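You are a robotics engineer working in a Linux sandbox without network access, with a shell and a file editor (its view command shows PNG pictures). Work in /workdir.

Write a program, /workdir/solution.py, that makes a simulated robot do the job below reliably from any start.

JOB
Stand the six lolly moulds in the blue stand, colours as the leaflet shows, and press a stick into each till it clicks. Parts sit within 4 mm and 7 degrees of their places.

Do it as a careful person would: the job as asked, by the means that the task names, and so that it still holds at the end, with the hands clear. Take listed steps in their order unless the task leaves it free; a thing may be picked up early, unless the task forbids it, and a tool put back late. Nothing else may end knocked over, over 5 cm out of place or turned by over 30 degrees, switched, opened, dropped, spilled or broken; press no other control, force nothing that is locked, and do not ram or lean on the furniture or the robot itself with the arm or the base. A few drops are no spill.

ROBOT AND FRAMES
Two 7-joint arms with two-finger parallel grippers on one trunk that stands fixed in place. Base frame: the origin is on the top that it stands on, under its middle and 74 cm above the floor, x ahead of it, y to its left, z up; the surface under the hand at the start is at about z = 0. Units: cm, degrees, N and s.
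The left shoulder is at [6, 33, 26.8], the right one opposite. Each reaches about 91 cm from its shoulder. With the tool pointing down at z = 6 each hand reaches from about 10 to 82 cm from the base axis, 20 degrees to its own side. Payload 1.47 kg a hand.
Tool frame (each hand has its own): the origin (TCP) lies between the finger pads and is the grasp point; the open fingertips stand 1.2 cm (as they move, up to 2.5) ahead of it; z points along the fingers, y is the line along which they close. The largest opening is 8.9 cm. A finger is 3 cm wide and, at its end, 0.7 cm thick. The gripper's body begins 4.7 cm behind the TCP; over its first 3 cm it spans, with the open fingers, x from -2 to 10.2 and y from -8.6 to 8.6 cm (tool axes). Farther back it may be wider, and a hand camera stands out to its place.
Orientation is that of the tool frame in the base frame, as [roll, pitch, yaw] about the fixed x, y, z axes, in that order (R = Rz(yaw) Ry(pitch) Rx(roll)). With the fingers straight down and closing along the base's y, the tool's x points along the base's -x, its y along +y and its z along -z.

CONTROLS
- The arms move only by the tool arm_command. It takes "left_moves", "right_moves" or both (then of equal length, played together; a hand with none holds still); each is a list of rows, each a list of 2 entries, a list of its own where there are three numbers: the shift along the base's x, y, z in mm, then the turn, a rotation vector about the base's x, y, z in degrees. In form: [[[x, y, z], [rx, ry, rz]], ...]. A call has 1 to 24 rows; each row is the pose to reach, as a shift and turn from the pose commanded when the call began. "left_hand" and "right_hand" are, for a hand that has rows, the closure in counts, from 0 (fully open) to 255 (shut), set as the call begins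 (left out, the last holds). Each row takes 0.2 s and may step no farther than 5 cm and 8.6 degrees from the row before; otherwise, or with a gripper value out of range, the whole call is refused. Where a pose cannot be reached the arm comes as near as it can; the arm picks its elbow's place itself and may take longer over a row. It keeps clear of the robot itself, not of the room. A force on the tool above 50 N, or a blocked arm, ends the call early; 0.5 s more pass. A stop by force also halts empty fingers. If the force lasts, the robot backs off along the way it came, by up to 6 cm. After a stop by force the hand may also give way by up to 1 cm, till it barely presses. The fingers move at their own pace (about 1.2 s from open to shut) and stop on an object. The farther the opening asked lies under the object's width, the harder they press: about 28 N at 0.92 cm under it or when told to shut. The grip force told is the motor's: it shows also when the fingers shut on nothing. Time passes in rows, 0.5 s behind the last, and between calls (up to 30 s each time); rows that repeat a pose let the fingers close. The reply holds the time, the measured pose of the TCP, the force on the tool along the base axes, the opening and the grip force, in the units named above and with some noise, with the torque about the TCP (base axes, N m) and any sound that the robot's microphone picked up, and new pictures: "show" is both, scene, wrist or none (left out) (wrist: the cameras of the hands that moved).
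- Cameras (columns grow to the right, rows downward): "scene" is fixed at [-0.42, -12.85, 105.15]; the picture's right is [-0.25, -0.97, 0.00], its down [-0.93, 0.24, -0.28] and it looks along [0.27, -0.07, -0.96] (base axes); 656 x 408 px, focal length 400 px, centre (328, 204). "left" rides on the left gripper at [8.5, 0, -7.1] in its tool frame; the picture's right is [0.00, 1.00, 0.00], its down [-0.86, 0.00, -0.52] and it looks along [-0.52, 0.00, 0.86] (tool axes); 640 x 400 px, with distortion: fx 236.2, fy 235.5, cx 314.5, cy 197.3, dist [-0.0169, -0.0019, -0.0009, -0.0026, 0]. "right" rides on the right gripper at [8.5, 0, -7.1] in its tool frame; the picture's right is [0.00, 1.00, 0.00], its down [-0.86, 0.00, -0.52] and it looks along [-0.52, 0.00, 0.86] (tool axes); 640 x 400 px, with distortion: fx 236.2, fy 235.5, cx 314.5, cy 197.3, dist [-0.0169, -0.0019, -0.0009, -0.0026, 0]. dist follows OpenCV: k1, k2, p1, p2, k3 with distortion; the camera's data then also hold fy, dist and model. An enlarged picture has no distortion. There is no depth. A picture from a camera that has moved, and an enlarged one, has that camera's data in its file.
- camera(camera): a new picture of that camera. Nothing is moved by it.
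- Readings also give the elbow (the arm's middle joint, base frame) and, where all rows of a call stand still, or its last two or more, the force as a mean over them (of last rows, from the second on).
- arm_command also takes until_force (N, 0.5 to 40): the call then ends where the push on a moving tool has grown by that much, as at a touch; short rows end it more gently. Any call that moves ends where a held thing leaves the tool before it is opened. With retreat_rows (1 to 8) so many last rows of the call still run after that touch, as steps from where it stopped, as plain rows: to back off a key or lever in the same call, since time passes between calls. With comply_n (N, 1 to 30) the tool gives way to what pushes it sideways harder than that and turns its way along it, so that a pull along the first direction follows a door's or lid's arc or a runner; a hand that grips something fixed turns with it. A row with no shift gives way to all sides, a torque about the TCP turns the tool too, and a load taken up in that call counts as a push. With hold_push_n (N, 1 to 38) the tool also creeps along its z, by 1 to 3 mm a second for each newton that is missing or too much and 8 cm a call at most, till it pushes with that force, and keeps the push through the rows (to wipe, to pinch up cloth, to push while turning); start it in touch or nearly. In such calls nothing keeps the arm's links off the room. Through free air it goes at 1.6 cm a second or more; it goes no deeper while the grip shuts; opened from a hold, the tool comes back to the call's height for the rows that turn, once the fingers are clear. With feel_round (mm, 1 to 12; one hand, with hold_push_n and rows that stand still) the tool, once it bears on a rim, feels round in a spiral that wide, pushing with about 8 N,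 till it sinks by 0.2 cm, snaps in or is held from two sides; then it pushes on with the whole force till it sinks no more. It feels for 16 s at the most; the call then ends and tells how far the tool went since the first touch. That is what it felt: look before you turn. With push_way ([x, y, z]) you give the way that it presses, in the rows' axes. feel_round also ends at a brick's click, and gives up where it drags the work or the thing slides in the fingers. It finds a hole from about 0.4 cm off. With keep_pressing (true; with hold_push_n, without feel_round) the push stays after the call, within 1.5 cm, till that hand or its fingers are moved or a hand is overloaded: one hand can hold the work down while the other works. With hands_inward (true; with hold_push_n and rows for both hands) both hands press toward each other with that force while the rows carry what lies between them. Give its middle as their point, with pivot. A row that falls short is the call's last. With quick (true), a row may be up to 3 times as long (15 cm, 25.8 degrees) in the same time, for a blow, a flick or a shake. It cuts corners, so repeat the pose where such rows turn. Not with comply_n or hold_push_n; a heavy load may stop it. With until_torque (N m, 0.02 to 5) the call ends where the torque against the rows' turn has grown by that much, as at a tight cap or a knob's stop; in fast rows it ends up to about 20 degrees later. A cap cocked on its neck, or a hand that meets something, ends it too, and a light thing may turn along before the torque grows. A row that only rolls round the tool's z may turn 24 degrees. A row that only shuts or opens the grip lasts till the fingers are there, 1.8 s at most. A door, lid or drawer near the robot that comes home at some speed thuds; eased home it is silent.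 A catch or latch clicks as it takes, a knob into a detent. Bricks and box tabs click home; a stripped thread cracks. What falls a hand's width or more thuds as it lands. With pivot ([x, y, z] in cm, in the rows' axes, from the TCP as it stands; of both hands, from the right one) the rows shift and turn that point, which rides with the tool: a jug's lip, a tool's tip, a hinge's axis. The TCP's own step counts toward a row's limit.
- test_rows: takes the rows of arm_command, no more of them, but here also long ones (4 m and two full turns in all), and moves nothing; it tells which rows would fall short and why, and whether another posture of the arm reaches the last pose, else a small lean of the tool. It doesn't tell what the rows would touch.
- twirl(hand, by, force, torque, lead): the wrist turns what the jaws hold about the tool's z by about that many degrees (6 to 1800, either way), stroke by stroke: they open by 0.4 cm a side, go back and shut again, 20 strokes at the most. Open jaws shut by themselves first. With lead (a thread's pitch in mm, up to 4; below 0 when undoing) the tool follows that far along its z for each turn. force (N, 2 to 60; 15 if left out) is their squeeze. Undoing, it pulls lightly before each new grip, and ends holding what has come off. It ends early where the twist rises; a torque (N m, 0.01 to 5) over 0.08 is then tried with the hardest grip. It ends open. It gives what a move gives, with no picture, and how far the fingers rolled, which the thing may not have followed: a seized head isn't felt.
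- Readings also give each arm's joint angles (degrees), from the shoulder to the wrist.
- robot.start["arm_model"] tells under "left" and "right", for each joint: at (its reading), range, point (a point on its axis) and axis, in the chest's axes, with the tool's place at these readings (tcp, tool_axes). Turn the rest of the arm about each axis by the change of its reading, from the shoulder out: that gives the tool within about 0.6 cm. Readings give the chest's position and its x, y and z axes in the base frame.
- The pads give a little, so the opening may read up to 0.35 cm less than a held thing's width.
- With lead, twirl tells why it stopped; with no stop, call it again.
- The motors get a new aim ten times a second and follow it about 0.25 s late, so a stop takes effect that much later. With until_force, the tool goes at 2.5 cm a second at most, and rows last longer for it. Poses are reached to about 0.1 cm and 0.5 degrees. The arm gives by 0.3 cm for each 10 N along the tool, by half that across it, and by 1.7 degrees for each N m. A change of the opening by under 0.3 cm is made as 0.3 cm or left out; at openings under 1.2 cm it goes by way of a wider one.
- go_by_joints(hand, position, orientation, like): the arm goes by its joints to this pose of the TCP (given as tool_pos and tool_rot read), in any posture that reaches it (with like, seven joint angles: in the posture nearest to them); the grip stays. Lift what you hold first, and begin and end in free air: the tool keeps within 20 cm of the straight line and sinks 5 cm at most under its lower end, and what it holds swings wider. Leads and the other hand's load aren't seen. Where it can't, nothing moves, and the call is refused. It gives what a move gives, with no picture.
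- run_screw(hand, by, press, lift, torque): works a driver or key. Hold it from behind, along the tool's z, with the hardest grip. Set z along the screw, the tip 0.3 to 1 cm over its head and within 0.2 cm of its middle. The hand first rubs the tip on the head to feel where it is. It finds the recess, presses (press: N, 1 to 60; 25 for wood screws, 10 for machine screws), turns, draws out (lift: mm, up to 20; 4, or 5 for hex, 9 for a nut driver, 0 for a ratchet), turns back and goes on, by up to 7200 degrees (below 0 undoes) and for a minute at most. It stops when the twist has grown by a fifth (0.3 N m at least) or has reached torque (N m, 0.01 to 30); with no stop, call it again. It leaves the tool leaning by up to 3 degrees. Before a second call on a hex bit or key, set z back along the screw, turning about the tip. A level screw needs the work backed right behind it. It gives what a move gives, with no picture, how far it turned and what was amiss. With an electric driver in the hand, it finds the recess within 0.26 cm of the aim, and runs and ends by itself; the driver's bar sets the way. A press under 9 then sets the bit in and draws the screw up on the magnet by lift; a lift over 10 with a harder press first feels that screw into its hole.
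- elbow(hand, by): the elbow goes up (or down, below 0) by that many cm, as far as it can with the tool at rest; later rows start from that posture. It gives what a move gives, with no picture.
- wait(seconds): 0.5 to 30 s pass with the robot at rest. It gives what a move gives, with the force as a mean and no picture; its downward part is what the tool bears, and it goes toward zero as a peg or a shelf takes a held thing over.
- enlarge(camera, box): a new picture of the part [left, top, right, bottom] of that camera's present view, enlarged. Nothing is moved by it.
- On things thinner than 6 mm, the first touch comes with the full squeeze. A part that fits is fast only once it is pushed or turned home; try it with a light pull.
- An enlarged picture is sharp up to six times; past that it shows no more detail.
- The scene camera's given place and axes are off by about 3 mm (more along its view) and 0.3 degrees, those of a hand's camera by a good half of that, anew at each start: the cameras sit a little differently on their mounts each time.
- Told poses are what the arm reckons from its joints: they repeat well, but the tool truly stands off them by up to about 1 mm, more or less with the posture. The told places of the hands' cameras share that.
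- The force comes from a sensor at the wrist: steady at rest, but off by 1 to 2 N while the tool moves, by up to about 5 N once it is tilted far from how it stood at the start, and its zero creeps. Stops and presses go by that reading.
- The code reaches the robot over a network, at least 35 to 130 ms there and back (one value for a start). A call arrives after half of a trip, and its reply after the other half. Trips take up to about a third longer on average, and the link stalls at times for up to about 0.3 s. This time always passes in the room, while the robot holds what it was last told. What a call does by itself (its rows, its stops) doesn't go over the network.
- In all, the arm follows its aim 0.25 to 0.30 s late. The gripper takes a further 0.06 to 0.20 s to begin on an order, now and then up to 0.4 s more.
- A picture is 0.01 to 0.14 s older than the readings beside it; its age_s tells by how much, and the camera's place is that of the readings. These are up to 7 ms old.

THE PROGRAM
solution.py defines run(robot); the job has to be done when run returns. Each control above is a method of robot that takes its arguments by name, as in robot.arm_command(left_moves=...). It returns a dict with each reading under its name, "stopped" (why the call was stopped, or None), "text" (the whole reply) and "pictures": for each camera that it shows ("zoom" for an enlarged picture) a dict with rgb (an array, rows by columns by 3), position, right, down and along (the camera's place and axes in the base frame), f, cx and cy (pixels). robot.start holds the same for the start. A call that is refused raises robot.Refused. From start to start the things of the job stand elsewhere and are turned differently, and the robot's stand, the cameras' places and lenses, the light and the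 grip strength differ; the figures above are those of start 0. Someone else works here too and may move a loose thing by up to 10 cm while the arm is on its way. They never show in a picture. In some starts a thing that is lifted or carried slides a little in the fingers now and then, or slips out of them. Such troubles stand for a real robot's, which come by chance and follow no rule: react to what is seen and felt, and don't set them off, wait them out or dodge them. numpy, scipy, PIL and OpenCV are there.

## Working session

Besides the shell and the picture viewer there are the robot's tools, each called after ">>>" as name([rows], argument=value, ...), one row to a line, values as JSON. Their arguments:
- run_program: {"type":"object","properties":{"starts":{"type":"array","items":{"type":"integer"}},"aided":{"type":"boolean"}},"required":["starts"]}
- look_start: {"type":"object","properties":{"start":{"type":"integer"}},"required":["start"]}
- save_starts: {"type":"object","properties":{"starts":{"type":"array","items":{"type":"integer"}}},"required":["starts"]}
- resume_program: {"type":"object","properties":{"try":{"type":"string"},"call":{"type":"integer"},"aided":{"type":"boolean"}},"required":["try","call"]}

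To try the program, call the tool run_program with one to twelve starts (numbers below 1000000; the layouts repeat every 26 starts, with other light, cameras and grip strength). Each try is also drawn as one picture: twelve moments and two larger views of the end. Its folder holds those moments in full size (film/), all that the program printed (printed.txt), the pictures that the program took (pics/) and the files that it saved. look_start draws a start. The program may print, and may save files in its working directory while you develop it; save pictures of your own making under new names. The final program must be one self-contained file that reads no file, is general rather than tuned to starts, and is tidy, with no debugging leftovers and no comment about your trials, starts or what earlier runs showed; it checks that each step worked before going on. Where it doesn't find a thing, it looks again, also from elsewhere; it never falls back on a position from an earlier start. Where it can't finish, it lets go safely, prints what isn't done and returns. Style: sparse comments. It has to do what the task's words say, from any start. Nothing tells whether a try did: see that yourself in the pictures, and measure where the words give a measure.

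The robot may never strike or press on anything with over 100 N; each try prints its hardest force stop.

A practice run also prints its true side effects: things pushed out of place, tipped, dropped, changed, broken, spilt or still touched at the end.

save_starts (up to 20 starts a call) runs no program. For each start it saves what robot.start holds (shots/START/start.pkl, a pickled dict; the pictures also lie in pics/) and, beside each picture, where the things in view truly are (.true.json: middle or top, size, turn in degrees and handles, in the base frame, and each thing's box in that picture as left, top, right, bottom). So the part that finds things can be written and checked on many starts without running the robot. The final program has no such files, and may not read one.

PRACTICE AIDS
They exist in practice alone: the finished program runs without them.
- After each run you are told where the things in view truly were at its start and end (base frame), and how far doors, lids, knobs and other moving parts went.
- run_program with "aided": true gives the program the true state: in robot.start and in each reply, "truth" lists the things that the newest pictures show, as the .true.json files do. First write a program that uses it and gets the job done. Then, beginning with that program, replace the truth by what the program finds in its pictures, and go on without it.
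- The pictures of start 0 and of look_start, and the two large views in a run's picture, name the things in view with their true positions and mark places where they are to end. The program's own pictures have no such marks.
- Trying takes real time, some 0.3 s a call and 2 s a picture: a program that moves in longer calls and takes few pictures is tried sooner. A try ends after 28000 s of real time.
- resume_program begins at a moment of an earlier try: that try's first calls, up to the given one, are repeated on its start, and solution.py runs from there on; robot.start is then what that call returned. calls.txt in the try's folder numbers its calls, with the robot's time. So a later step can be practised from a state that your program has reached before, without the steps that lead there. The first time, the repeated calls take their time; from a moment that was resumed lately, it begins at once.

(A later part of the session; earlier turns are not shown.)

```bash
cd /workdir && cat dev/mock.py && python dev/mock.py "[14]" 0 2>&1 | tail -20
```

```text
"""Planning test without the simulator: true state instead of pictures."""
import os
os.environ['OMP_NUM_THREADS']=os.environ['OPENBLAS_NUM_THREADS']='1'
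exec(open('/workdir/dev/lib.py').read())
cv2.setNumThreads(1)
WORLDS=pickle.load(open('/workdir/dev/worlds.pkl','rb'))
class Refused(Exception): pass
class Robot:
    Refused=Refused
    def __init__(s,n,seed=0,wild=0,verbose=False):
        w=WORLDS[n]; s.rng=np.random.default_rng(seed*100+n); s.v=verbose; s.wild=wild
        s.start=pickle.load(open('/workdir/shots/%d/start.pkl'%n,'rb'))
        s.leaflet=Leaflet(w['leaflet']); s.stand=Stand(w['stand'])
        s.trays={Mould:Tray(w['trays']['mould']),Stick:StickTray(w['trays']['stick'])}
        s.parts=[Mould(p) for p,_ in w['moulds']]+[Stick(p) for p in w['sticks']]
        for p,(_,h) in zip(s.parts,w['moulds']): p.shade=h
        s.fixed=[Trunk(np.eye(4)),s.leaflet,Wall(s.leaflet.pose)]
        chest=pose(np.transpose(s.start['chest axes']),s.start['chest position'])
        s.L={h:Linkage(s.start['arm_model'][h],chest) for h in ('left','right')}
        s.j={h:np.array(s.start[h+'_joint angles'],float) for h in s.L}
        s.w={h:8.88 for h in s.L}; s.held={h:None for h in s.L}; s.aim={h:s.tool(h) for h in s.L}
        s.n=0; s.clock=0; s.notes=[]; s.handovers=0; s.pics=0; s.home=set(); s.shorts=0; s.unw=0; s.drops=0
        if wild:
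            for _ in range(100):
                st=Stand(shift(*(s.rng.uniform(5,10)*ray(s.rng.uniform(0,360))))@w['stand']@turn('z',s.rng.uniform(-15,15)))
                if all(t.distance(st.cloud[::7]).min()>1 for t in [*s.fixed,*s.trays.values(),*s.parts]) and not any(t.floor(st.cloud[::7]).max() for t in s.trays.values()): s.stand=st; break
    def tool(s,h): return s.L[h].forward(s.j[h][None])[0][0]
    def note(s,t):
        if not s.notes or s.notes[-1].split(' ',1)[1][:25]!=t[:25]: s.notes.append('#%d %s'%(s.n,t))
        if s.v: print('#%d'%s.n,t)
    def reply(s,stopped=None,text=''):
        s.n+=1
        if s.n>1500: raise RuntimeError('too many')
        r=dict(stopped=stopped,text=text,clock=s.clock)
        for h in s.L:
            m=s.tool(h); r.update({h+'_tool_pos':m[:3,3],h+'_tool_rot':Rotation.from_matrix(m[:3,:3]).as_euler('xyz',degrees=True),h+'_width':s.w[h],h+'_finger_force':28 if s.held[h] or s.w[h]<.05 else 0,h+'_joint angles':s.j[h]})
        return r
    def rows(s,k):
        h='left' if 'left_moves' in k else 'right'; a=s.aim[h]
        return h,[pose(Rotation.from_rotvec(r,degrees=True).as_matrix()@a[:3,:3],a[:3,3]+np.array(t)/10) for t,r in k[h+'_moves']]
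    def test_rows(s,**k): return s.reply(text='ok')
    def enlarge(s,**k):
        s.pics+=1; s.clock+=.3; m=s.tool(k['camera'])@LENS; b=k['box']; z=640/(b[2]-b[0])
        r=s.reply(); r['pictures']={'zoom':dict(rgb=np.zeros((8,8,3)),f=236*z,cx=(314.5-b[0])*z,cy=(197.3-b[1])*z,position=m[:3,3],right=m[:3,0],down=m[:3,1],along=m[:3,2],size=(640,int((b[3]-b[1])*z)))}; return r
    def go_by_joints(s,hand,like,**k):
        s.unw+=1; s.j[hand]=np.array(like); s.aim[hand]=s.tool(hand); s.clock+=3; return s.reply()
    def check(s,h):
        m=s.tool(h); hand=Hand(m,s.w[h]); o='left' if h=='right' else 'right'
        held=s.held[h] and s.held[h][0]
        others=[*s.fixed,s.stand,*s.trays.values(),Hand(s.tool(o),s.w[o])]+[p for p in s.parts if p is not held]
        hc=hand.cloud
        if hc[:,2].min()<-0.1: s.note('table hit')
        for t in others:
            if isinstance(t,(Mould,Stick)) and gap(t.pose,m)>25: continue
            d=t.distance(hc[::2]).min() if not isinstance(t,Wall) else (10-apply(inv(t.pose),hc)[:,1]).min()
            if d<-0.25: s.note('hit %s by %s %.1f'%(type(t).__name__,h,d))
            if held and not(s.held[o] and s.held[o][0] is held) and gap(held.pose,s.origin)>8 and not any(norm((held.pose-s.stand.pose@q)[:2,3])<1 for q in Stand.seats):
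                if t.distance(held.cloud[::9]).min()<-0.1: s.note('held hit %s'%type(t).__name__)
        sc=Scene(); sc.leaflet=s.leaflet
        r=sc.headroom(s.L[h].forward(s.j[h][None])[2][:,2:])[0]
        if r<-1: s.note('wall %s %.1f'%(h,r))
    def drop(s,h):
        p=s.held[h][0]; s.held[h]=None; s.w[h]=0; s.drops+=1; s.settle(p,10 if isinstance(p,Stick) else 5)
    def settle(s,p,spread):
        if isinstance(p,Mould) and spread==1 and tilt(p.pose)<5: p.pose=flat(*p.pose[:2,3],heading(p.pose[:3,0])); return
        for k in range(300):
            m=turn('x',s.rng.choice([109,86])) if isinstance(p,Stick) else turn('x',88)@turn('z',s.rng.choice([0,0,90])); m=shift(z=-apply(m,np.vstack(p.hulls))[:,2].min())@m
            q=type(p)(flat(*(p.middle[:2]+s.rng.normal(size=2)*(spread+k/30)),s.rng.uniform(0,360))@m); q.pose[2,3]+=max(t.floor(q.cloud[::9]).max() for t in s.trays.values())
            if all(t.distance(q.cloud[::5]).min()>0 for t in [*s.fixed,s.stand,*s.trays.values()]+[t for t in s.parts if t is not p]) and q.middle[0]>6 and apply(inv(s.leaflet.pose),q.middle)[1]<-10: break
        p.pose=q.pose; s.note('%s lands %s'%(p.name,xyyaw(p.pose)[:2]))
    def arm_command(s,**k):
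        h,P=s.rows(k); o='left' if h=='right' else 'right'; last=s.aim[h]; text=''
        if not 0<len(P)<=24: raise Refused('rows')
        for m in P:
            if gap(m,last)>5 or angle_between(m,last)>8.6: s.note('refused step %.1f %.1f'%(gap(m,last),angle_between(m,last))); raise Refused('step')
            last=m
        s.clock+=.7
        if h+'_hand' in k:
            w=8.95*(1-k[h+'_hand']/255)
            if s.held[h] and w>s.w[h]:
                p=s.held[h][0]; s.held[h]=None
                if s.held[o]: s.handovers+=1
                elif not any(norm((p.pose-s.stand.pose@q)[:2,3])<1 for q in Stand.seats): s.note('put down '+p.name); s.settle(p,1)
            if not s.held[h]:
                for p in s.parts:
                    c=apply(inv(s.tool(h)),p.cloud); c=c[(np.abs(c[:,0])<1.5)&(c[:,2]<fingertip(w))&(c[:,2]>-2)&(np.abs(c[:,1])<s.w[h]/2)]
                    if len(c) and w<s.w[h] and np.ptp(c[:,1])>w:
                        a=next(a for a in JOB.arms if a.name==h); w=CLOSING[0].width; s.held[h]=(p,inv(s.tool(h))@p.pose); s.origin=p.pose.copy(); break
                s.w[h]=min(w,8.88)
        for m in P:
            s.clock+=.2
            q=s.L[h].solve(m[None],[s.j[h]])[0]
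            if np.isnan(q).any() or (q<s.L[h].range[:,0]).any() or (q>s.L[h].range[:,1]).any():
                s.shorts+=1; s.note('short %s %s %s'%(h,xyyaw(m),s.j[h].round())); s.aim[h]=s.tool(h); return s.reply()
            if s.held[h]:
                p,ih=s.held[h]; new=m@ih
                if 'until_force' in k:
                    seat=[s.stand.pose@x@p.seat for x in Stand.seats if norm((new-s.stand.pose@x)[:2,3])<1]
                    if seat:
                        low=seat[0][2,3]+(0.3 if isinstance(p,Stick) and k['until_force']<10 else 0)
                        if new[2,3]<low:
                            if isinstance(p,Stick) and k['until_force']>10: text='heard: a snap'
                            m=shift(z=low-new[2,3])@m; s.j[h]=s.L[h].solve(m[None],[s.j[h]])[0]; p.pose=m@ih; s.aim[h]=m; return s.reply('touch',text)
                    elif apply(new,np.vstack(p.hulls))[:,2].min()<0: s.aim[h]=s.tool(h); return s.reply('touch')
                p.pose=new
            s.j[h]=q; s.aim[h]=m
            if len(P)<6 or s.rng.random()<.5: s.check(h)
            if s.wild and s.held[h] and not s.held[o] and s.drops<4 and 'until_force' not in k and s.rng.random()<(.004 if isinstance(p,Stick) else .015):
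                s.drop(h); return s.reply('left the tool')
        return s.reply()
_vi=View.__init__
def _v(s,p,t,w,*c): _vi(s,p,t,w); s.size=np.array(p['size'])
View.__init__=_v
def seen(t,views,n=1): return sum(v.sees(t.middle[None])[0] for v in views)>=n
def find_fixtures(s,views):
    s.leaflet=Leaflet(R.leaflet.pose); s.fixed=s.fixed[:1]+[s.leaflet,Wall(s.leaflet.pose)]; s.stand=Stand(R.stand.pose); return True
Scene.find_fixtures=find_fixtures
def follow_stand(s,views,cover=()): s.stand=Stand(R.stand.pose); return True
Scene.follow_stand=follow_stand
def follow_tray(s,kind,views,middle): s.trays[kind]=copy.copy(R.trays[kind])
Scene.follow_tray=follow_tray
def free(s,kind): return [p for p in R.parts if type(p) is kind and not any(gap(p.pose,q.pose)<1 for q in s.seated())]
Scene.spots=lambda s,kind,views:[p.middle for p in free(s,kind) if seen(p,views,2)]
def find_parts(s,kind,views,area):
    ins=lambda p:area[0]<p.pose[0,3]<area[1] and area[2]<p.pose[1,3]<area[3]
    s.loose[kind]=[p for p in s.loose[kind] if not ins(p)]+[copy.copy(p) for p in free(s,kind) if ins(p) and seen(p,views,min(2,len(views)))]
Scene.find_parts=find_parts
def follow_part(s,part,view):
    if not seen(part,[view]): R.note('part not in view')
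    return any(gap(p.pose,part.pose)<.3 for p in R.parts)
Scene.follow_part=follow_part
def seen_in_seat(s,kind,k,view,cover=()):
    p=[copy.copy(p) for p in R.parts if type(p) is kind and s.sits(p,k)]
    if p and not seen(p[0],[view]): R.note('seat not in view')
    return p[0] if p else None
Scene.seen_in_seat=seen_in_seat
def fit_held(s,arm,view,cover=()):
    if not arm.holds(): raise Setback('left the hand')
    arm.in_hand=R.held[arm.name][1]; arm.load()
Job.fit_held=fit_held
mount_error=lambda v:np.zeros(3); colour_cast=lambda v:1.0
def read_leaflet(s):
    arm=s.arms[1]
    if not any(s.travel(arm,[arm.polar(arm.bearing(s.scene.leaflet.pose)+a,r,38,50,-a)],OPEN) for a,r in ((0, 32), (15, 28), (-15, 28), (0, 22))): raise Setback('leaflet')
    s.flavours={k:(1,2,0)[k%3] for k in range(6)}; s.steps[:6]=[(Mould,c+r) for c in range(3) for r in (0,3)]
Job.read_leaflet=read_leaflet
_co=Job.close_on; CLOSING=[None]
def close_on(s,arm,part,grasp,back):
    CLOSING[0]=grasp; _co(s,arm,part,grasp,back)
    if R.held[arm.name]: R.held[arm.name]=(R.held[arm.name][0],inv(grasp.settled)); R.held[arm.name][0].pose=arm.tool@inv(grasp.settled)
    if R.v: print('#%d closed'%R.n,arm.name,part.name,grasp.site,xyyaw(arm.tool),arm.joints.round())
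Job.close_on=close_on
def attempt(s,action,*d,times=1):
    for _ in range(times):
        try: action(*d); return True
        except s.troubles as t: R.note('Setback %s'%t)
    return False
Job.attempt=attempt
def go(n,seed=0,wild=0,verbose=False):
    global R,JOB
    R=Robot(n,seed,wild,verbose); st=dict(R.start); st.update(R.reply()); R.start=st; t0=time.process_time()
    JOB=Job(R)
    try: JOB.survey(); JOB.work(); [JOB.park(a) for a in JOB.arms]
    except RuntimeError: print('TOO MANY')
    print(n,seed,'TODO' if JOB.todo() else 'ok',[(k.name,i) for k,i in JOB.todo()],'calls',R.n,'clock %.0f'%R.clock,'ho',R.handovers,'unw',R.unw,'cpu %.0f'%(time.process_time()-t0),'stand',xyyaw(R.stand.pose)[[0,1,3]].round(),*['\n     '+x for x in R.notes[:14]],flush=True)
if __name__=='__main__':
    for n in eval(sys.argv[1]): go(n,int(sys.argv[2]),int(sys.argv[2])>0,len(sys.argv)>3)
14 0 ok [] calls 329 clock 579 ho 4 unw 7 cpu 23 stand [ 25. -29. -86.]
```

```bash
cd /workdir && cat dev/p3_things.py dev/p4_scene.py
```

```text
# ---------------------------------------------------------------- the things

def slab(length, width, low, high, x=0.0, y=0.0):
    return x - length / 2, x + length / 2, y - width / 2, y + width / 2, low, high


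def ring(length, width, z, pitch):
    return along_loop(outline(length, width, 0.01, z), pitch)[0]


@cache
def skin(boxes, pitch):
    """Points on the surface of the union of the boxes."""
    points = np.vstack([lattice(box, pitch) for box in boxes])
    limits, exposed = np.array(boxes), np.zeros(len(points), bool)
    for nudge in np.vstack([np.eye(3), -np.eye(3)]) * 0.01:
        p = (points + nudge)[:, None]
        exposed |= ~((p >= limits[:, ::2] - 1e-6) & (p <= limits[:, 1::2] + 1e-6)).all(2).any(1)
    return points[exposed]


class Thing:
    """Boxes give its bulk, loops its sharp edges and hulls the convex parts of its outline."""

    boxes, loops, hulls = [], [], []
    outlined = None
    pitch = 0.5

    def __init__(self, place):
        self.pose = place

    @property
    def cloud(self):
        return apply(self.pose, skin(tuple(map(tuple, self.boxes)), self.pitch))

    @property
    def middle(self):
        return apply(self.pose, (np.min(self.boxes, 0)[::2] + np.max(self.boxes, 0)[1::2]) / 2)

    def distance(self, points):
        local, boxes = apply(inv(self.pose), points)[:, None], np.array(self.boxes)
        beyond = np.maximum(boxes[:, ::2] - local, local - boxes[:, 1::2])
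        return (norm(np.maximum(beyond, 0), axis=2) + np.minimum(beyond.max(2), 0)).min(1)

    def hides(self, eye, points, slack):
        back = inv(self.pose)
        eye, rays = apply(back, eye), np.float32((points - eye) @ back[:3, :3].T).T + np.float32(1e-7)
        end = 1 - slack / norm(rays, axis=0)
        hidden = np.zeros(len(points), bool)
        for box in self.boxes:
            low, high = (np.float32(np.array(box[k::2]) - eye)[:, None] / rays for k in (0, 1))
            enter, leave = np.minimum(low, high).max(0), np.maximum(low, high).min(0)
            hidden |= (enter < leave) & (enter < end) & (enter > 0)
        return hidden

    def solids(self):
        return [apply(self.pose, h) for h in self.hulls or map(corners, self.boxes)]

    def contours(self, view):
        """Points on its outline, and their directions."""
        return contour(view, [apply(self.pose, h) for h in self.hulls])

    def creases(self, view):
        return [along_loop(apply(self.pose, loop), self.pitch) for loop in self.loops]


def contour(view, hulls, common=False):
    """The outline of all the hulls together, or of the part of the picture that they have in common."""
    rims = [h[cv2.convexHull(np.float32(view.project(h)), returnPoints=False)[:, 0]] for h in hulls]
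    found = []
    for rim in rims:
        points, ways = along_loop(rim, 0.3)
        keep = np.ones(len(points), bool)
        for other in rims:
            if other is not rim:
                keep &= within(view.project(other), view.project(points)) == common
        found.append((points[keep], ways[keep]))
    return found


def within(polygon, uv):
    sides = np.roll(polygon, -1, 0) - polygon
    offset = uv[:, None] - polygon
    return (sides[:, 0] * offset[..., 1] - sides[:, 1] * offset[..., 0] >= -norm(sides, axis=1)).all(1)


class Hand(Thing):
    pitch = 0.8

    def __init__(self, place, width, parts=None):
        super().__init__(place)
        half = hand_boxes(round(width, 1))[:parts]
        self.boxes = [*half, *half[:, [0, 1, 3, 2, 4, 5]] * (1, 1, -1, -1, 1, 1)]


class Region(Thing):
    def __init__(self, middle, size, height):
        super().__init__(shift(*middle[:2]))
        self.boxes = [slab(size, size, 0, height)]


class OpenFingers(Thing):
    hulls = [corners(box) * (1, side, 1) for side in (1, -1)
             for box in ((-1.5, 1.5, 4.45, 5.2, -2.7, 1.12), (-0.8, 0.8, 5.0, 5.77, -2.7, 0.25))]
    outlined = "dark"


class Trunk(Thing):
    boxes = [slab(10, 10, 0, 4.2), (-12, 6.4, -3.2, 3.2, 4, 9.5), (-5, 0, -2, 2, 9, 60)]
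    boxes += [slab(12, 12, 0, 34, 6, y) for y in (33, -33)]
    pitch = 1.0


class Leaflet(Thing):
    """A card that leans back, with y pointing away from the reader."""

    colour = "cool"
    face = shift(y=-9.88) @ turn("x", 60.2)
    boxes = [(-21.7, 21.7, 0.573 * z - 10.3, 9.7, z, z + 2.1) for z in np.arange(13) * 2.1]
    pitch = 1.2
    drawn = [(-21, 21, 0.6, 30.6), (-20, 20, 1.3, 27.5), (-10, 10, 1.3, 14.4), (0, 10, 14.4, 27.5), (10.6, 19.6, 4.1, 9.8)]
    loops = list(apply(face, [corners((*d, 0, 0))[[0, 2, 6, 4]] for d in drawn]))
    template = contrast(apply(face, np.vstack([lattice((-18, -12.5, 18.8, 20.4, 0, 0), 1.1),
                                               lattice((11.5, 18.5, 5, 9, 0, 0), 2.2)])),
                        apply(face, np.vstack([lattice((-19, -11, 15.5, 23.5, 0, 0), 8),
                                               lattice((11, 19, 2, 11.5, 0, 0), 10),
                                               lattice((-16, 16, 29, 29, 0, 0), 8)])))
    step_icons = apply(face, [(-1.5, 25.9, 0), (8.6, 25.9, 0), (18.6, 25.9, 0)])
    finished_row = apply(face, [(2.1, 7.3, 0), (4.45, 6.7, 0), (6.85, 6.1, 0)])


class Wall(Thing):
    """The room behind the leaflet, which the arms keep out of."""

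    depth = 10
    boxes = [(-75, 75, depth, depth, 0, 66)]
    pitch = 3.0


class Stand(Thing):
    colour = "blue"
    seats = [shift(x, y, 0.8) for y in (3.6, -3.6) for x in (-7.2, 0, 7.2)]
    boxes = [slab(22.4, 14, 0, 0.5)] + [slab(5.1, 3.8, 0.5, 3.6, *s[:2, 3]) for s in seats]
    loops = [outline(22.4, 14, 1.4, 0.4)] + [outline(*size, 3.6) + (*s[:2, 3], 0) for s in seats
                                            for size in ((5.15, 3.85, 0.7), (4.65, 3.35, 0.5))]
    template = contrast(np.vstack([lattice(slab(20.4, 12, 0, 0), 3), ring(18.6, 10.2, 3, 3)]), ring(25.4, 17, 0, 2))


class Tray(Thing):
    colour = "pale"
    boxes = [slab(0.6, 22, 0, 1.3, x=x) for x in (-12.2, 12.2)] + [slab(25, 0.6, 0, 1.3, y=y) for y in (-10.7, 10.7)]
    loops = [outline(25, 22, 1.2, 1.2)]
    template = contrast(ring(22.6, 19.6, 1, 1.5), ring(27.4, 24.4, 1, 1.5))
    posts = []

    def floor(self, points):
        return 0.5 * (np.abs(apply(inv(self.pose), points)[:, :2]) < (12.5, 11)).all(1)


class StickTray(Tray):
    posts = [(x, y) for x in (-7.5, 0, 7.5) for y in (5, -5)]
    boxes = Tray.boxes + [slab(*size, 0.5, 6.2, *p) for p in posts for size in ((2.8, 1.5), (2.2, 2.1))]
    loops = Tray.loops + [outline(*size, 6.2) + (*p, 0) for p in posts for size in ((2.8, 2.1, 0.5), (1.5, 0.85, 0.05))]


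@dataclass(eq=False)
class Grasp:
    pose: np.ndarray  # the tool in the part's frame, before the fingers close
    settled: np.ndarray  # the same once the pads have squared the part up
    site: str
    width: float
    opening: float
    cost: float
    square: bool = True


class Part(Thing):
    """A thing to be put in place, where its z points up.

    Grasps at the "top" are fit for that. Those at its other sites serve to hand it over.
    """

    pitch = 0.35
    spread = (0.7, 0.7, 0.7, 15, 15, 15)

    @property
    def lowest(self):
        return np.vstack(self.solids())[:, 2].min()

    def twins(self):
        """Other poses in which it would look much the same."""
        return []

    @staticmethod
    def stands_from(grasp):
        """Whether a hand that holds it so can stand it on the table."""
        return False

    @classmethod
    def resting(cls, leans, spins, heights):
        turns = [turn("x", lean) @ turn("z", spin) for lean in leans for spin in (spins if lean % 180 else (0,))]
        return [shift(z=z - apply(m, np.vstack(cls.hulls))[:, 2].min()) @ m for m in turns for z in heights]

    @classmethod
    def side_grasps(cls):
        own = cls(np.eye(4)).cloud
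        for site, place, width, half_x, half_z, cost in cls.sites:
            patch = lattice((-half_x, half_x, 0, 0, -half_z, half_z), 0.4)
            tip, shut = fingertip(width), hand_boxes(width + 0.5)
            for angle, depth, aside in itertools.product(range(0, 360, 15), cls.depths, cls.asides):
                m = turn("y", angle) @ shift(aside, 0, depth - tip)
                local = apply(inv(m), patch)
                bite = np.minimum(1.5 - np.abs(local[:, 0]), tip - local[:, 2]).max()
                m = place @ m
                if bite < 0.55 or clearance(m, shut, own) < 0.2:
                    continue
                for askew, play in ((0, 1.7), (0, 1.0)) + ((20, 1.7), (-20, 1.7)) * (cost < 0.3):
                    if clearance(turn("z", askew) @ m, hand_boxes(width + play), own) > 0.2:
                        total = cost + max(1.2 - bite, 0) + 0.2 * abs(aside) + 0.3 * max(0.5 - depth, 0)
                        total += abs(askew) / 30 + (1.7 - play) / 2
                        yield Grasp(turn("z", askew) @ m, m, site, width, width + play, total, not askew)

    @classmethod
    @cache
    def grasps(cls):
        return [replace(g, pose=g.pose @ m, settled=g.settled @ m)
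                for g in (*cls.top_grasps(), *cls.side_grasps()) for m in (np.eye(4), HALF_TURN)]


class Mould(Part):
    """Its origin is under its foot. The filling shows through the wall and through the opening."""

    name, colour, outlined, opacity = "mould", "fruit", "vivid", 0.15
    boxes = [slab(4.4, 2.4, 5.5, 8), slab(3.7, 3.1, 5.5, 8), slab(4.1, 2.8, 0, 5.5)]
    hulls = [loft((3.8, 2.5, 0.5, 0.15), (4.3, 3.0, 0.6, 7.05))]
    window = [outline(3.75, 2.45, 0.35, z) for z in (7.35, 8)]
    core = np.vstack([lattice(slab(2.6, 1.4, 6.3, 6.3), 0.7), lattice(slab(2, 1, 1.8, 4.8), 1.5)])
    elbow_room, least_support = 2.6, 3.0
    seat, depth, short, pinch = np.eye(4), 6.0, 0.3, 0.5
    sides = [(-70, 22), (0, 0), (70, 22)]
    # name, a frame with the closing line as y, width, half sizes of the patch, cost
    sites = [("body", flat(0, 0, yaw, z), width + z / 13, half, 0.6, 0.28 + abs(z - 3.6) / 6)
             for yaw, width, half in ((0, 2.65, 1.7), (90, 3.95, 1.1)) for z in (1.8, 3.6, 5.4)]
    depths, asides = (-1.0, -0.2, 0.5, 1.0), (0,)

    @property
    def upright(self):
        return tilt(self.pose) < 5

    @property
    def spread(self):
        return (0.7, 0.7, 0.3, 0.3, 0.3, 20) if self.upright else Part.spread

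    def twins(self):
        turns = [] if self.upright else [turn("x", 180), turn("z", 90), turn("x", 180) @ turn("z", 90)]
        return [Mould(self.pose @ shift(z=3.6) @ m @ shift(z=-3.6)) for m in turns]

    @staticmethod
    def stands_from(grasp):
        return grasp.site == "top"

    def hue(self, views):
        z = 7.3 if tilt(self.pose) < 45 else 4
        return hue(views, apply(self.pose, lattice(slab(1.6, 0.8, z, z), 0.4)))

    def contours(self, view):
        return super().contours(view) + contour(view, [apply(self.pose, w) for w in self.window], common=True)

    @classmethod
    def attitudes(cls):
        return [cls.resting([0], [0], [0.4]), cls.resting((25, 50, 70, 88, 102), (0, 90), [0.4])]

    @classmethod
    def perches(cls):
        return [cls.resting([0], [0], (3.7, 8.8)),
                cls.resting(range(15, 121, 15), (0, 45, 90, 135), (0.6, 2.1, 3.7, 6, 8.8)),
                cls.resting((140, 160, 180), (0, 90), (0.6, 3.7))]

    @staticmethod
    def top_grasps():
        for (yaw, width), lean, aside, high, play in itertools.product(
                ((0, 3.1), (90, 4.4)), (0, 12, -12, 22, -22), (0, 0.7, -0.7), (0, 0.9, 1.8), (1.8, 1.0)):
            m = turn("z", yaw) @ shift(aside, 0, 6.0 + high) @ turn("y", lean) @ shift(z=1.2) @ DOWN
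            cost = yaw / 200 + abs(lean) / 30 + abs(aside) + 0.5 * high + (1.8 - play) / 2
            yield Grasp(m, m, "top", width, width + play, cost)


class Stick(Part):
    """Its origin is under the flange, with z towards the handle."""

    name, colour, outlined, opacity = "stick", "green", "green", 0.7
    boxes = [slab(2.2, 1.2, 1.8, 4.25), slab(1.8, 1.2, 0.4, 1.8), slab(5, 2.7, 0, 0.4), slab(4, 3.7, 0, 0.4),
             slab(3.6, 2.3, -0.7, 0), slab(1.15, 0.3, -5.95, -0.7)]
    hulls = [loft((1.6, 1.2, 0.3, 0.4), (2.2, 1.2, 0.3, 3.4), (1.8, 1.15, 0.3, 4.2)),
             loft((5, 3.7, 0.8, 0), (5, 3.7, 0.8, 0.4)),
             loft((3.6, 2.3, 0.35, 0), (3.6, 2.3, 0.35, -0.35), (3.25, 1.95, 0.3, -0.7)),
             loft((1.15, 0.3, 0.02, -0.7), (1.15, 0.3, 0.02, -5.5), (0.7, 0.3, 0.02, -5.95))]
    core = np.vstack([lattice(slab(1, 0, 1.2, 3.8), 1), ring(4.2, 2.9, 0.1, 1), lattice(slab(0, 0, -5.4, -0.5), 0.5)])
    elbow_room, least_support = 1.5, 4.0
    seat, depth, short, pinch = shift(z=7.95), 6.0, 0.6, OPEN
    sides = [(-120, 26), (0, 0), (0, 26), (120, 26)]
    sites = [("handle", shift(z=2.9), 1.2, 0.6, 0.8, 0.0), ("handle", flat(0, 0, 90, 3.3), 2.2, 0.3, 0.2, 0.2),
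             ("flange", shift(z=0.2), 3.7, 1.5, 0.1, 0.4), ("flange", flat(0, 0, 90, 0.2), 5.0, 0.9, 0.1, 0.4),
             ("blade", shift(z=-3.8), 0.3, 0.4, 1.2, 0.0), ("blade", flat(0, 0, 90, -3.8), 1.15, 0.1, 1.2, 0.8),
             ("rim", shift(z=-0.15) @ turn("x", 90), 1.08, 2.2, 1.7, 2.0)]
    depths, asides = (-1.1, -0.2, 0.5, 1.0, 1.7), (0, 0.9, -0.9, 1.7, -1.7)

    def creases(self, view):
        """The ends of the handle's top, which show how far off a stick is that the camera's own hand holds."""
        points, ways = along_loop(outline(1.8, 1.15, 0.3, 4.2), 0.12)
        ends = (np.abs(ways[:, 1]) > 0.9) & (6 < apply(inv(self.pose), view.eye)[2] < 14)
        return [(apply(self.pose, points[ends]), ways[ends] @ self.pose[:3, :3].T)]

    @classmethod
    def attitudes(cls):
        return [[shift(z=6.9)] + cls.resting((30, 50, 61, 72, 81, 90, 100, 109, 118), (0, 45, 90, 135), (0.25, 1.1))]

    @classmethod
    def perches(cls):
        return [cls.resting(range(0, 181, 20), (0, 60, 120), np.arange(0.6, 10, 1.1))]

    @staticmethod
    def top_grasps():
        for (yaw, width), lean, high in itertools.product(((0, 1.2), (90, 2.2)), (0, 12, -12, 22, -22), (0, 0.8)):
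            m = turn("z", yaw) @ shift(z=1.9 + abs(lean) / 45 + high) @ turn("y", lean) @ shift(z=1.3) @ DOWN
            yield Grasp(m, m, "top", width, width + 1.6, yaw / 150 + abs(lean) / 20 + high)


# ---------------------------------------------------------------- the table as known

TABLE = (4, 80, -85, 65)


def around(points, margin):
    points = np.reshape(points, (-1, 3))
    return np.column_stack([points.min(0) - margin, points.max(0) + margin])[:2].ravel()


def locate(kind, views, area, things, last=None):
    """Finds the leaflet, the stand or a tray in the area. Returns None if it isn't there."""
    yaws = range(0, 360 if kind is Leaflet else 180, 4)
    score, _, place = match(views, kind.colour, [kind.template], area, 0.8, yaws)[0]
    guesses = [kind(place)] * (score > 0.25) + ([kind(last.pose)] if last else [])
    for guess in guesses:
        cover = things + [guess] * (kind is not Leaflet)
        guess.agreement = refine(guess, views, cover, (1.5, 1.5, 0.1, 0.15, 0.15, 5), (1.0, 0.6, 0.3, 0.15))
    best = max(guesses, key=lambda g: g.agreement, default=None)
    if best is None or best.agreement < 0.2:
        return None
    if last:
        best.pose = nearer_flip(best.pose, last.pose)
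    return best


class Scene:
    def __init__(self):
        self.fixed = [Trunk(np.eye(4))]
        self.leaflet = self.stand = self.hues = None
        self.trays = {}
        self.loose = {Mould: [], Stick: []}
        self.done = {Mould: set(), Stick: set()}

    def seat(self, kind, k):
        return self.stand.pose @ Stand.seats[k] @ kind.seat

    def seated(self):
        return [kind(self.seat(kind, k)) for kind, seats in self.done.items() for k in seats]

    def unseat(self, k, flavour):
        mould = Mould(self.seat(Mould, k))
        mould.shade = self.hues[flavour]
        self.done[Mould].remove(k)
        self.loose[Mould].append(mould)
        return mould

    def things(self, *skip):
        found = self.fixed + [self.stand, *self.trays.values()] + self.loose[Mould] + self.loose[Stick] + self.seated()
        return [thing for thing in found if thing and thing not in skip]

    def floor(self, points):
        return max((tray.floor(points).max() for tray in self.trays.values()), default=0.0)

    def missing(self, kind):
        return 6 - len(self.done[kind]) - len(self.loose[kind])

    def sits(self, part, k, leeway=1):
        seat = nearer_flip(self.seat(type(part), k), part.pose)
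        return gap(part.pose, seat) < 0.42 * leeway and angle_between(part.pose, seat) < 7 * leeway

    def on_stand(self, part):
        return (np.abs(apply(inv(self.stand.pose), part.cloud)[:, :2]) < (10, 6)).all(1).any()

    def headroom(self, links):
        """How much further each posture's joints could come to the leaflet or the wall behind it."""
        if not self.leaflet:
            return np.full(len(links), np.inf)
        x, y, z = np.moveaxis(apply(inv(self.leaflet.pose), links), -1, 0)
        before = apply(inv(self.leaflet.pose @ Leaflet.face), links)[..., 2]
        card = np.maximum(np.maximum(np.abs(x) - 21.7, z - 27), before)
        return np.minimum(Wall.depth - y, card).min(1) - 7.5

    def find_fixtures(self, views):
        if not self.leaflet and (leaflet := locate(Leaflet, views, TABLE, [])):
            self.leaflet = leaflet
            self.fixed += [leaflet, Wall(leaflet.pose)]
        if self.leaflet and not self.stand and (stand := locate(Stand, views, TABLE, self.fixed)):
            stand.pose = nearer_flip(stand.pose, self.leaflet.pose)
            self.stand = stand
        return self.stand is not None

    def follow_stand(self, views, cover=()):
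        things = self.things(self.stand) + list(cover)
        stand = locate(Stand, views, around(self.stand.pose[:3, 3], 14), things, self.stand)
        self.stand = stand or self.stand
        return stand is not None

    def follow_tray(self, kind, views, middle):
        last = self.trays.get(kind)
        if sum(view.sees(middle[None])[0] for view in views) >= min(len(views), 2):
            if tray := locate(Tray if kind is Mould else StickTray, views, around(middle, 13), self.things(last), last):
                self.trays[kind] = tray

    def follow_fixtures(self, kind, views, spots):
        if all(view.sees(self.stand.pose[None, :3, 3])[0] for view in views):
            self.follow_stand(views)
        for owner, tray in list(self.trays.items()):
            self.follow_tray(owner, views, tray.pose[:3, 3])
        if kind not in self.trays and len(spots) > 2:
            self.follow_tray(kind, views, np.median(spots, axis=0))

    def seen_in_seat(self, kind, k, view, cover=()):
        """The part that the view shows in seat k, or None."""
        part = kind(self.seat(kind, k))
        things = [t for t in self.things() if gap(t.pose, part.pose) > 0.5] + list(cover)
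        agreement = refine(part, [view], things, (0.15, 0.15, 0.1, 1, 1, 3), (0.3, 0.2, 0.1, 0.07))
        return part if agreement > 0.2 and self.sits(part, k) else None

    def spots(self, kind, views):
        """Places where wide views show the colour of this kind of part."""
        blobs = [contrast(lattice(slab(1, 1, z, z + 1), 0.5), []) for z in (1.5, 6.5)]
        found = match(views, kind.colour, blobs, TABLE, 0.6, [0], self.fixed + self.seated(), count=12)
        return [place[:3, 3] for score, _, place in found if score > 0.3]

    def find_parts(self, kind, views, area):
        """Lists the loose parts of this kind in the area anew."""
        def inside(part):
            return area[0] < part.pose[0, 3] < area[1] and area[2] < part.pose[1, 3] < area[3]

        self.loose[kind] = [part for part in self.loose[kind] if not inside(part)]
        evidence = self.evidence(kind, views)
        families = [self.guess(kind, views, area, attitudes) for attitudes in kind.attitudes()]
        families[0] += [kind(m) for m in self.niches(kind)]
        if evidence.left_over(Region(self.stand.middle, 22, 9)) > 3 and (self.done[Mould] or self.hues is not None):
            families += [self.guess(kind, views, around(self.stand.cloud, 3), perches) for perches in kind.perches()]
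        found = explain(evidence, [list(filter(inside, f)) for f in families], self.missing(kind), self.things())
        for part in found:
            part.shade = part.hue(views) if kind is Mould else None
        self.loose[kind] += found

    def guess(self, kind, views, area, attitudes):
        """Rough poses that fit the colour in the views, several for each place."""
        templates = [contrast(apply(m, kind.core), []) for m in attitudes]
        hits = match(views, kind.colour, templates, area, 0.45, range(0, 360, 10), self.cover(), count=8, apart=2.5)
        hits = [kind(place @ attitudes[index]) for score, index, place in hits[:6000] if score > 0.1]
        middles = np.reshape([hit.middle for hit in hits], (-1, 3))
        return [guess for seed in distinct(hits, 12, 2.5) for guess in
                distinct(itertools.compress(hits, norm((middles - seed.middle)[:, :2], axis=1) < 2), 12, 1.2, 22)]

    def niches(self, kind):
        """Where a part may stand upright: in a socket, a mould or a post."""
        places = [self.seat(kind, k) for k in range(6) if k not in self.done[kind]]
        if kind is Stick and Stick in self.trays:
            places += [self.trays[Stick].pose @ flat(*post, yaw, 6.9) for post in StickTray.posts for yaw in (0, 20, -20)]
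        return places

    def cover(self):
        return [t for t in self.things(*self.loose[Mould], *self.loose[Stick]) if not isinstance(t, (Wall, Trunk))]

    def evidence(self, kind, views, *skip):
        """The colour of this kind that the known things, but those skipped, don't account for."""
        known = [t for t in self.things(*skip) if isinstance(t, (kind, Leaflet))]
        return Evidence(views, kind, self.cover() + self.loose[Mould if kind is Stick else Stick]).without(known)

    def learn_flavours(self):
        """Sorts the moulds into three pairs by colour, and tells whether these are plainly apart."""
        if self.missing(Mould):
            return False
        shades = np.sort([mould.shade for mould in self.loose[Mould]])
        self.hues = shades.reshape(3, 2).mean(1)
        return np.diff(shades)[1::2].min() > 1.3 * np.diff(shades)[::2].max()

    def flavour(self, mould):
        return int(np.abs(self.hues - mould.shade).argmin())

    def follow_part(self, part, view):
        """Refines a part and its neighbours in a close view. Tells whether they are all as expected."""
        kind = type(part)
        if Stick in self.trays and gap(self.trays[Stick].pose, part.pose) < 18:
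            self.follow_tray(Stick, [view], self.trays[Stick].pose[:3, 3])
        for other in self.loose[kind]:
            if gap(other.pose, part.pose) < 14:
                moved, spread = copy.copy(other), np.multiply(other.spread, 0.4)
                other.agreement = refine(moved, [view], self.things(other), spread, (0.5, 0.3, 0.15, 0.1))
                if other.agreement > 0.22:
                    other.pose = moved.pose
        coloured = self.evidence(kind, [view], part).support(part) > kind.least_support / 2
        return (part.agreement > (0.22 if coloured else 0.3)
                and self.evidence(kind, [view]).left_over(Region(part.middle, 11, 7)) < 2.5)
```

```bash
cd /workdir && (python dev/mock.py "[0,2,5,8]" 0 > /tmp/m1.txt 2>&1 & python dev/mock.py "[13,14,25]" 0 > /tmp/m2.txt 2>&1; wait; cat /tmp/m1.txt /tmp/m2.txt)
```

```text
0 0 ok [] calls 349 clock 622 ho 5 unw 16 cpu 25 stand [ 28. -29. -90.]
2 0 ok [] calls 332 clock 590 ho 4 unw 12 cpu 22 stand [ 41. -21.  36.]
5 0 ok [] calls 352 clock 606 ho 6 unw 8 cpu 24 stand [ 37. -29. -89.]
8 0 ok [] calls 355 clock 642 ho 5 unw 12 cpu 23 stand [ 30. -29. -94.]
13 0 ok [] calls 324 clock 553 ho 2 unw 10 cpu 26 stand [31. -1. -9.] 
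     #87 hit Hand by right -0.4 
     #88 Setback there is no way to put the mould in 
     #88 hit Hand by right -0.4 
     #93 put down mould
14 0 ok [] calls 329 clock 579 ho 4 unw 7 cpu 22 stand [ 25. -29. -86.]
25 0 ok [] calls 386 clock 694 ho 8 unw 11 cpu 29 stand [ 38. -29. -87.]
```

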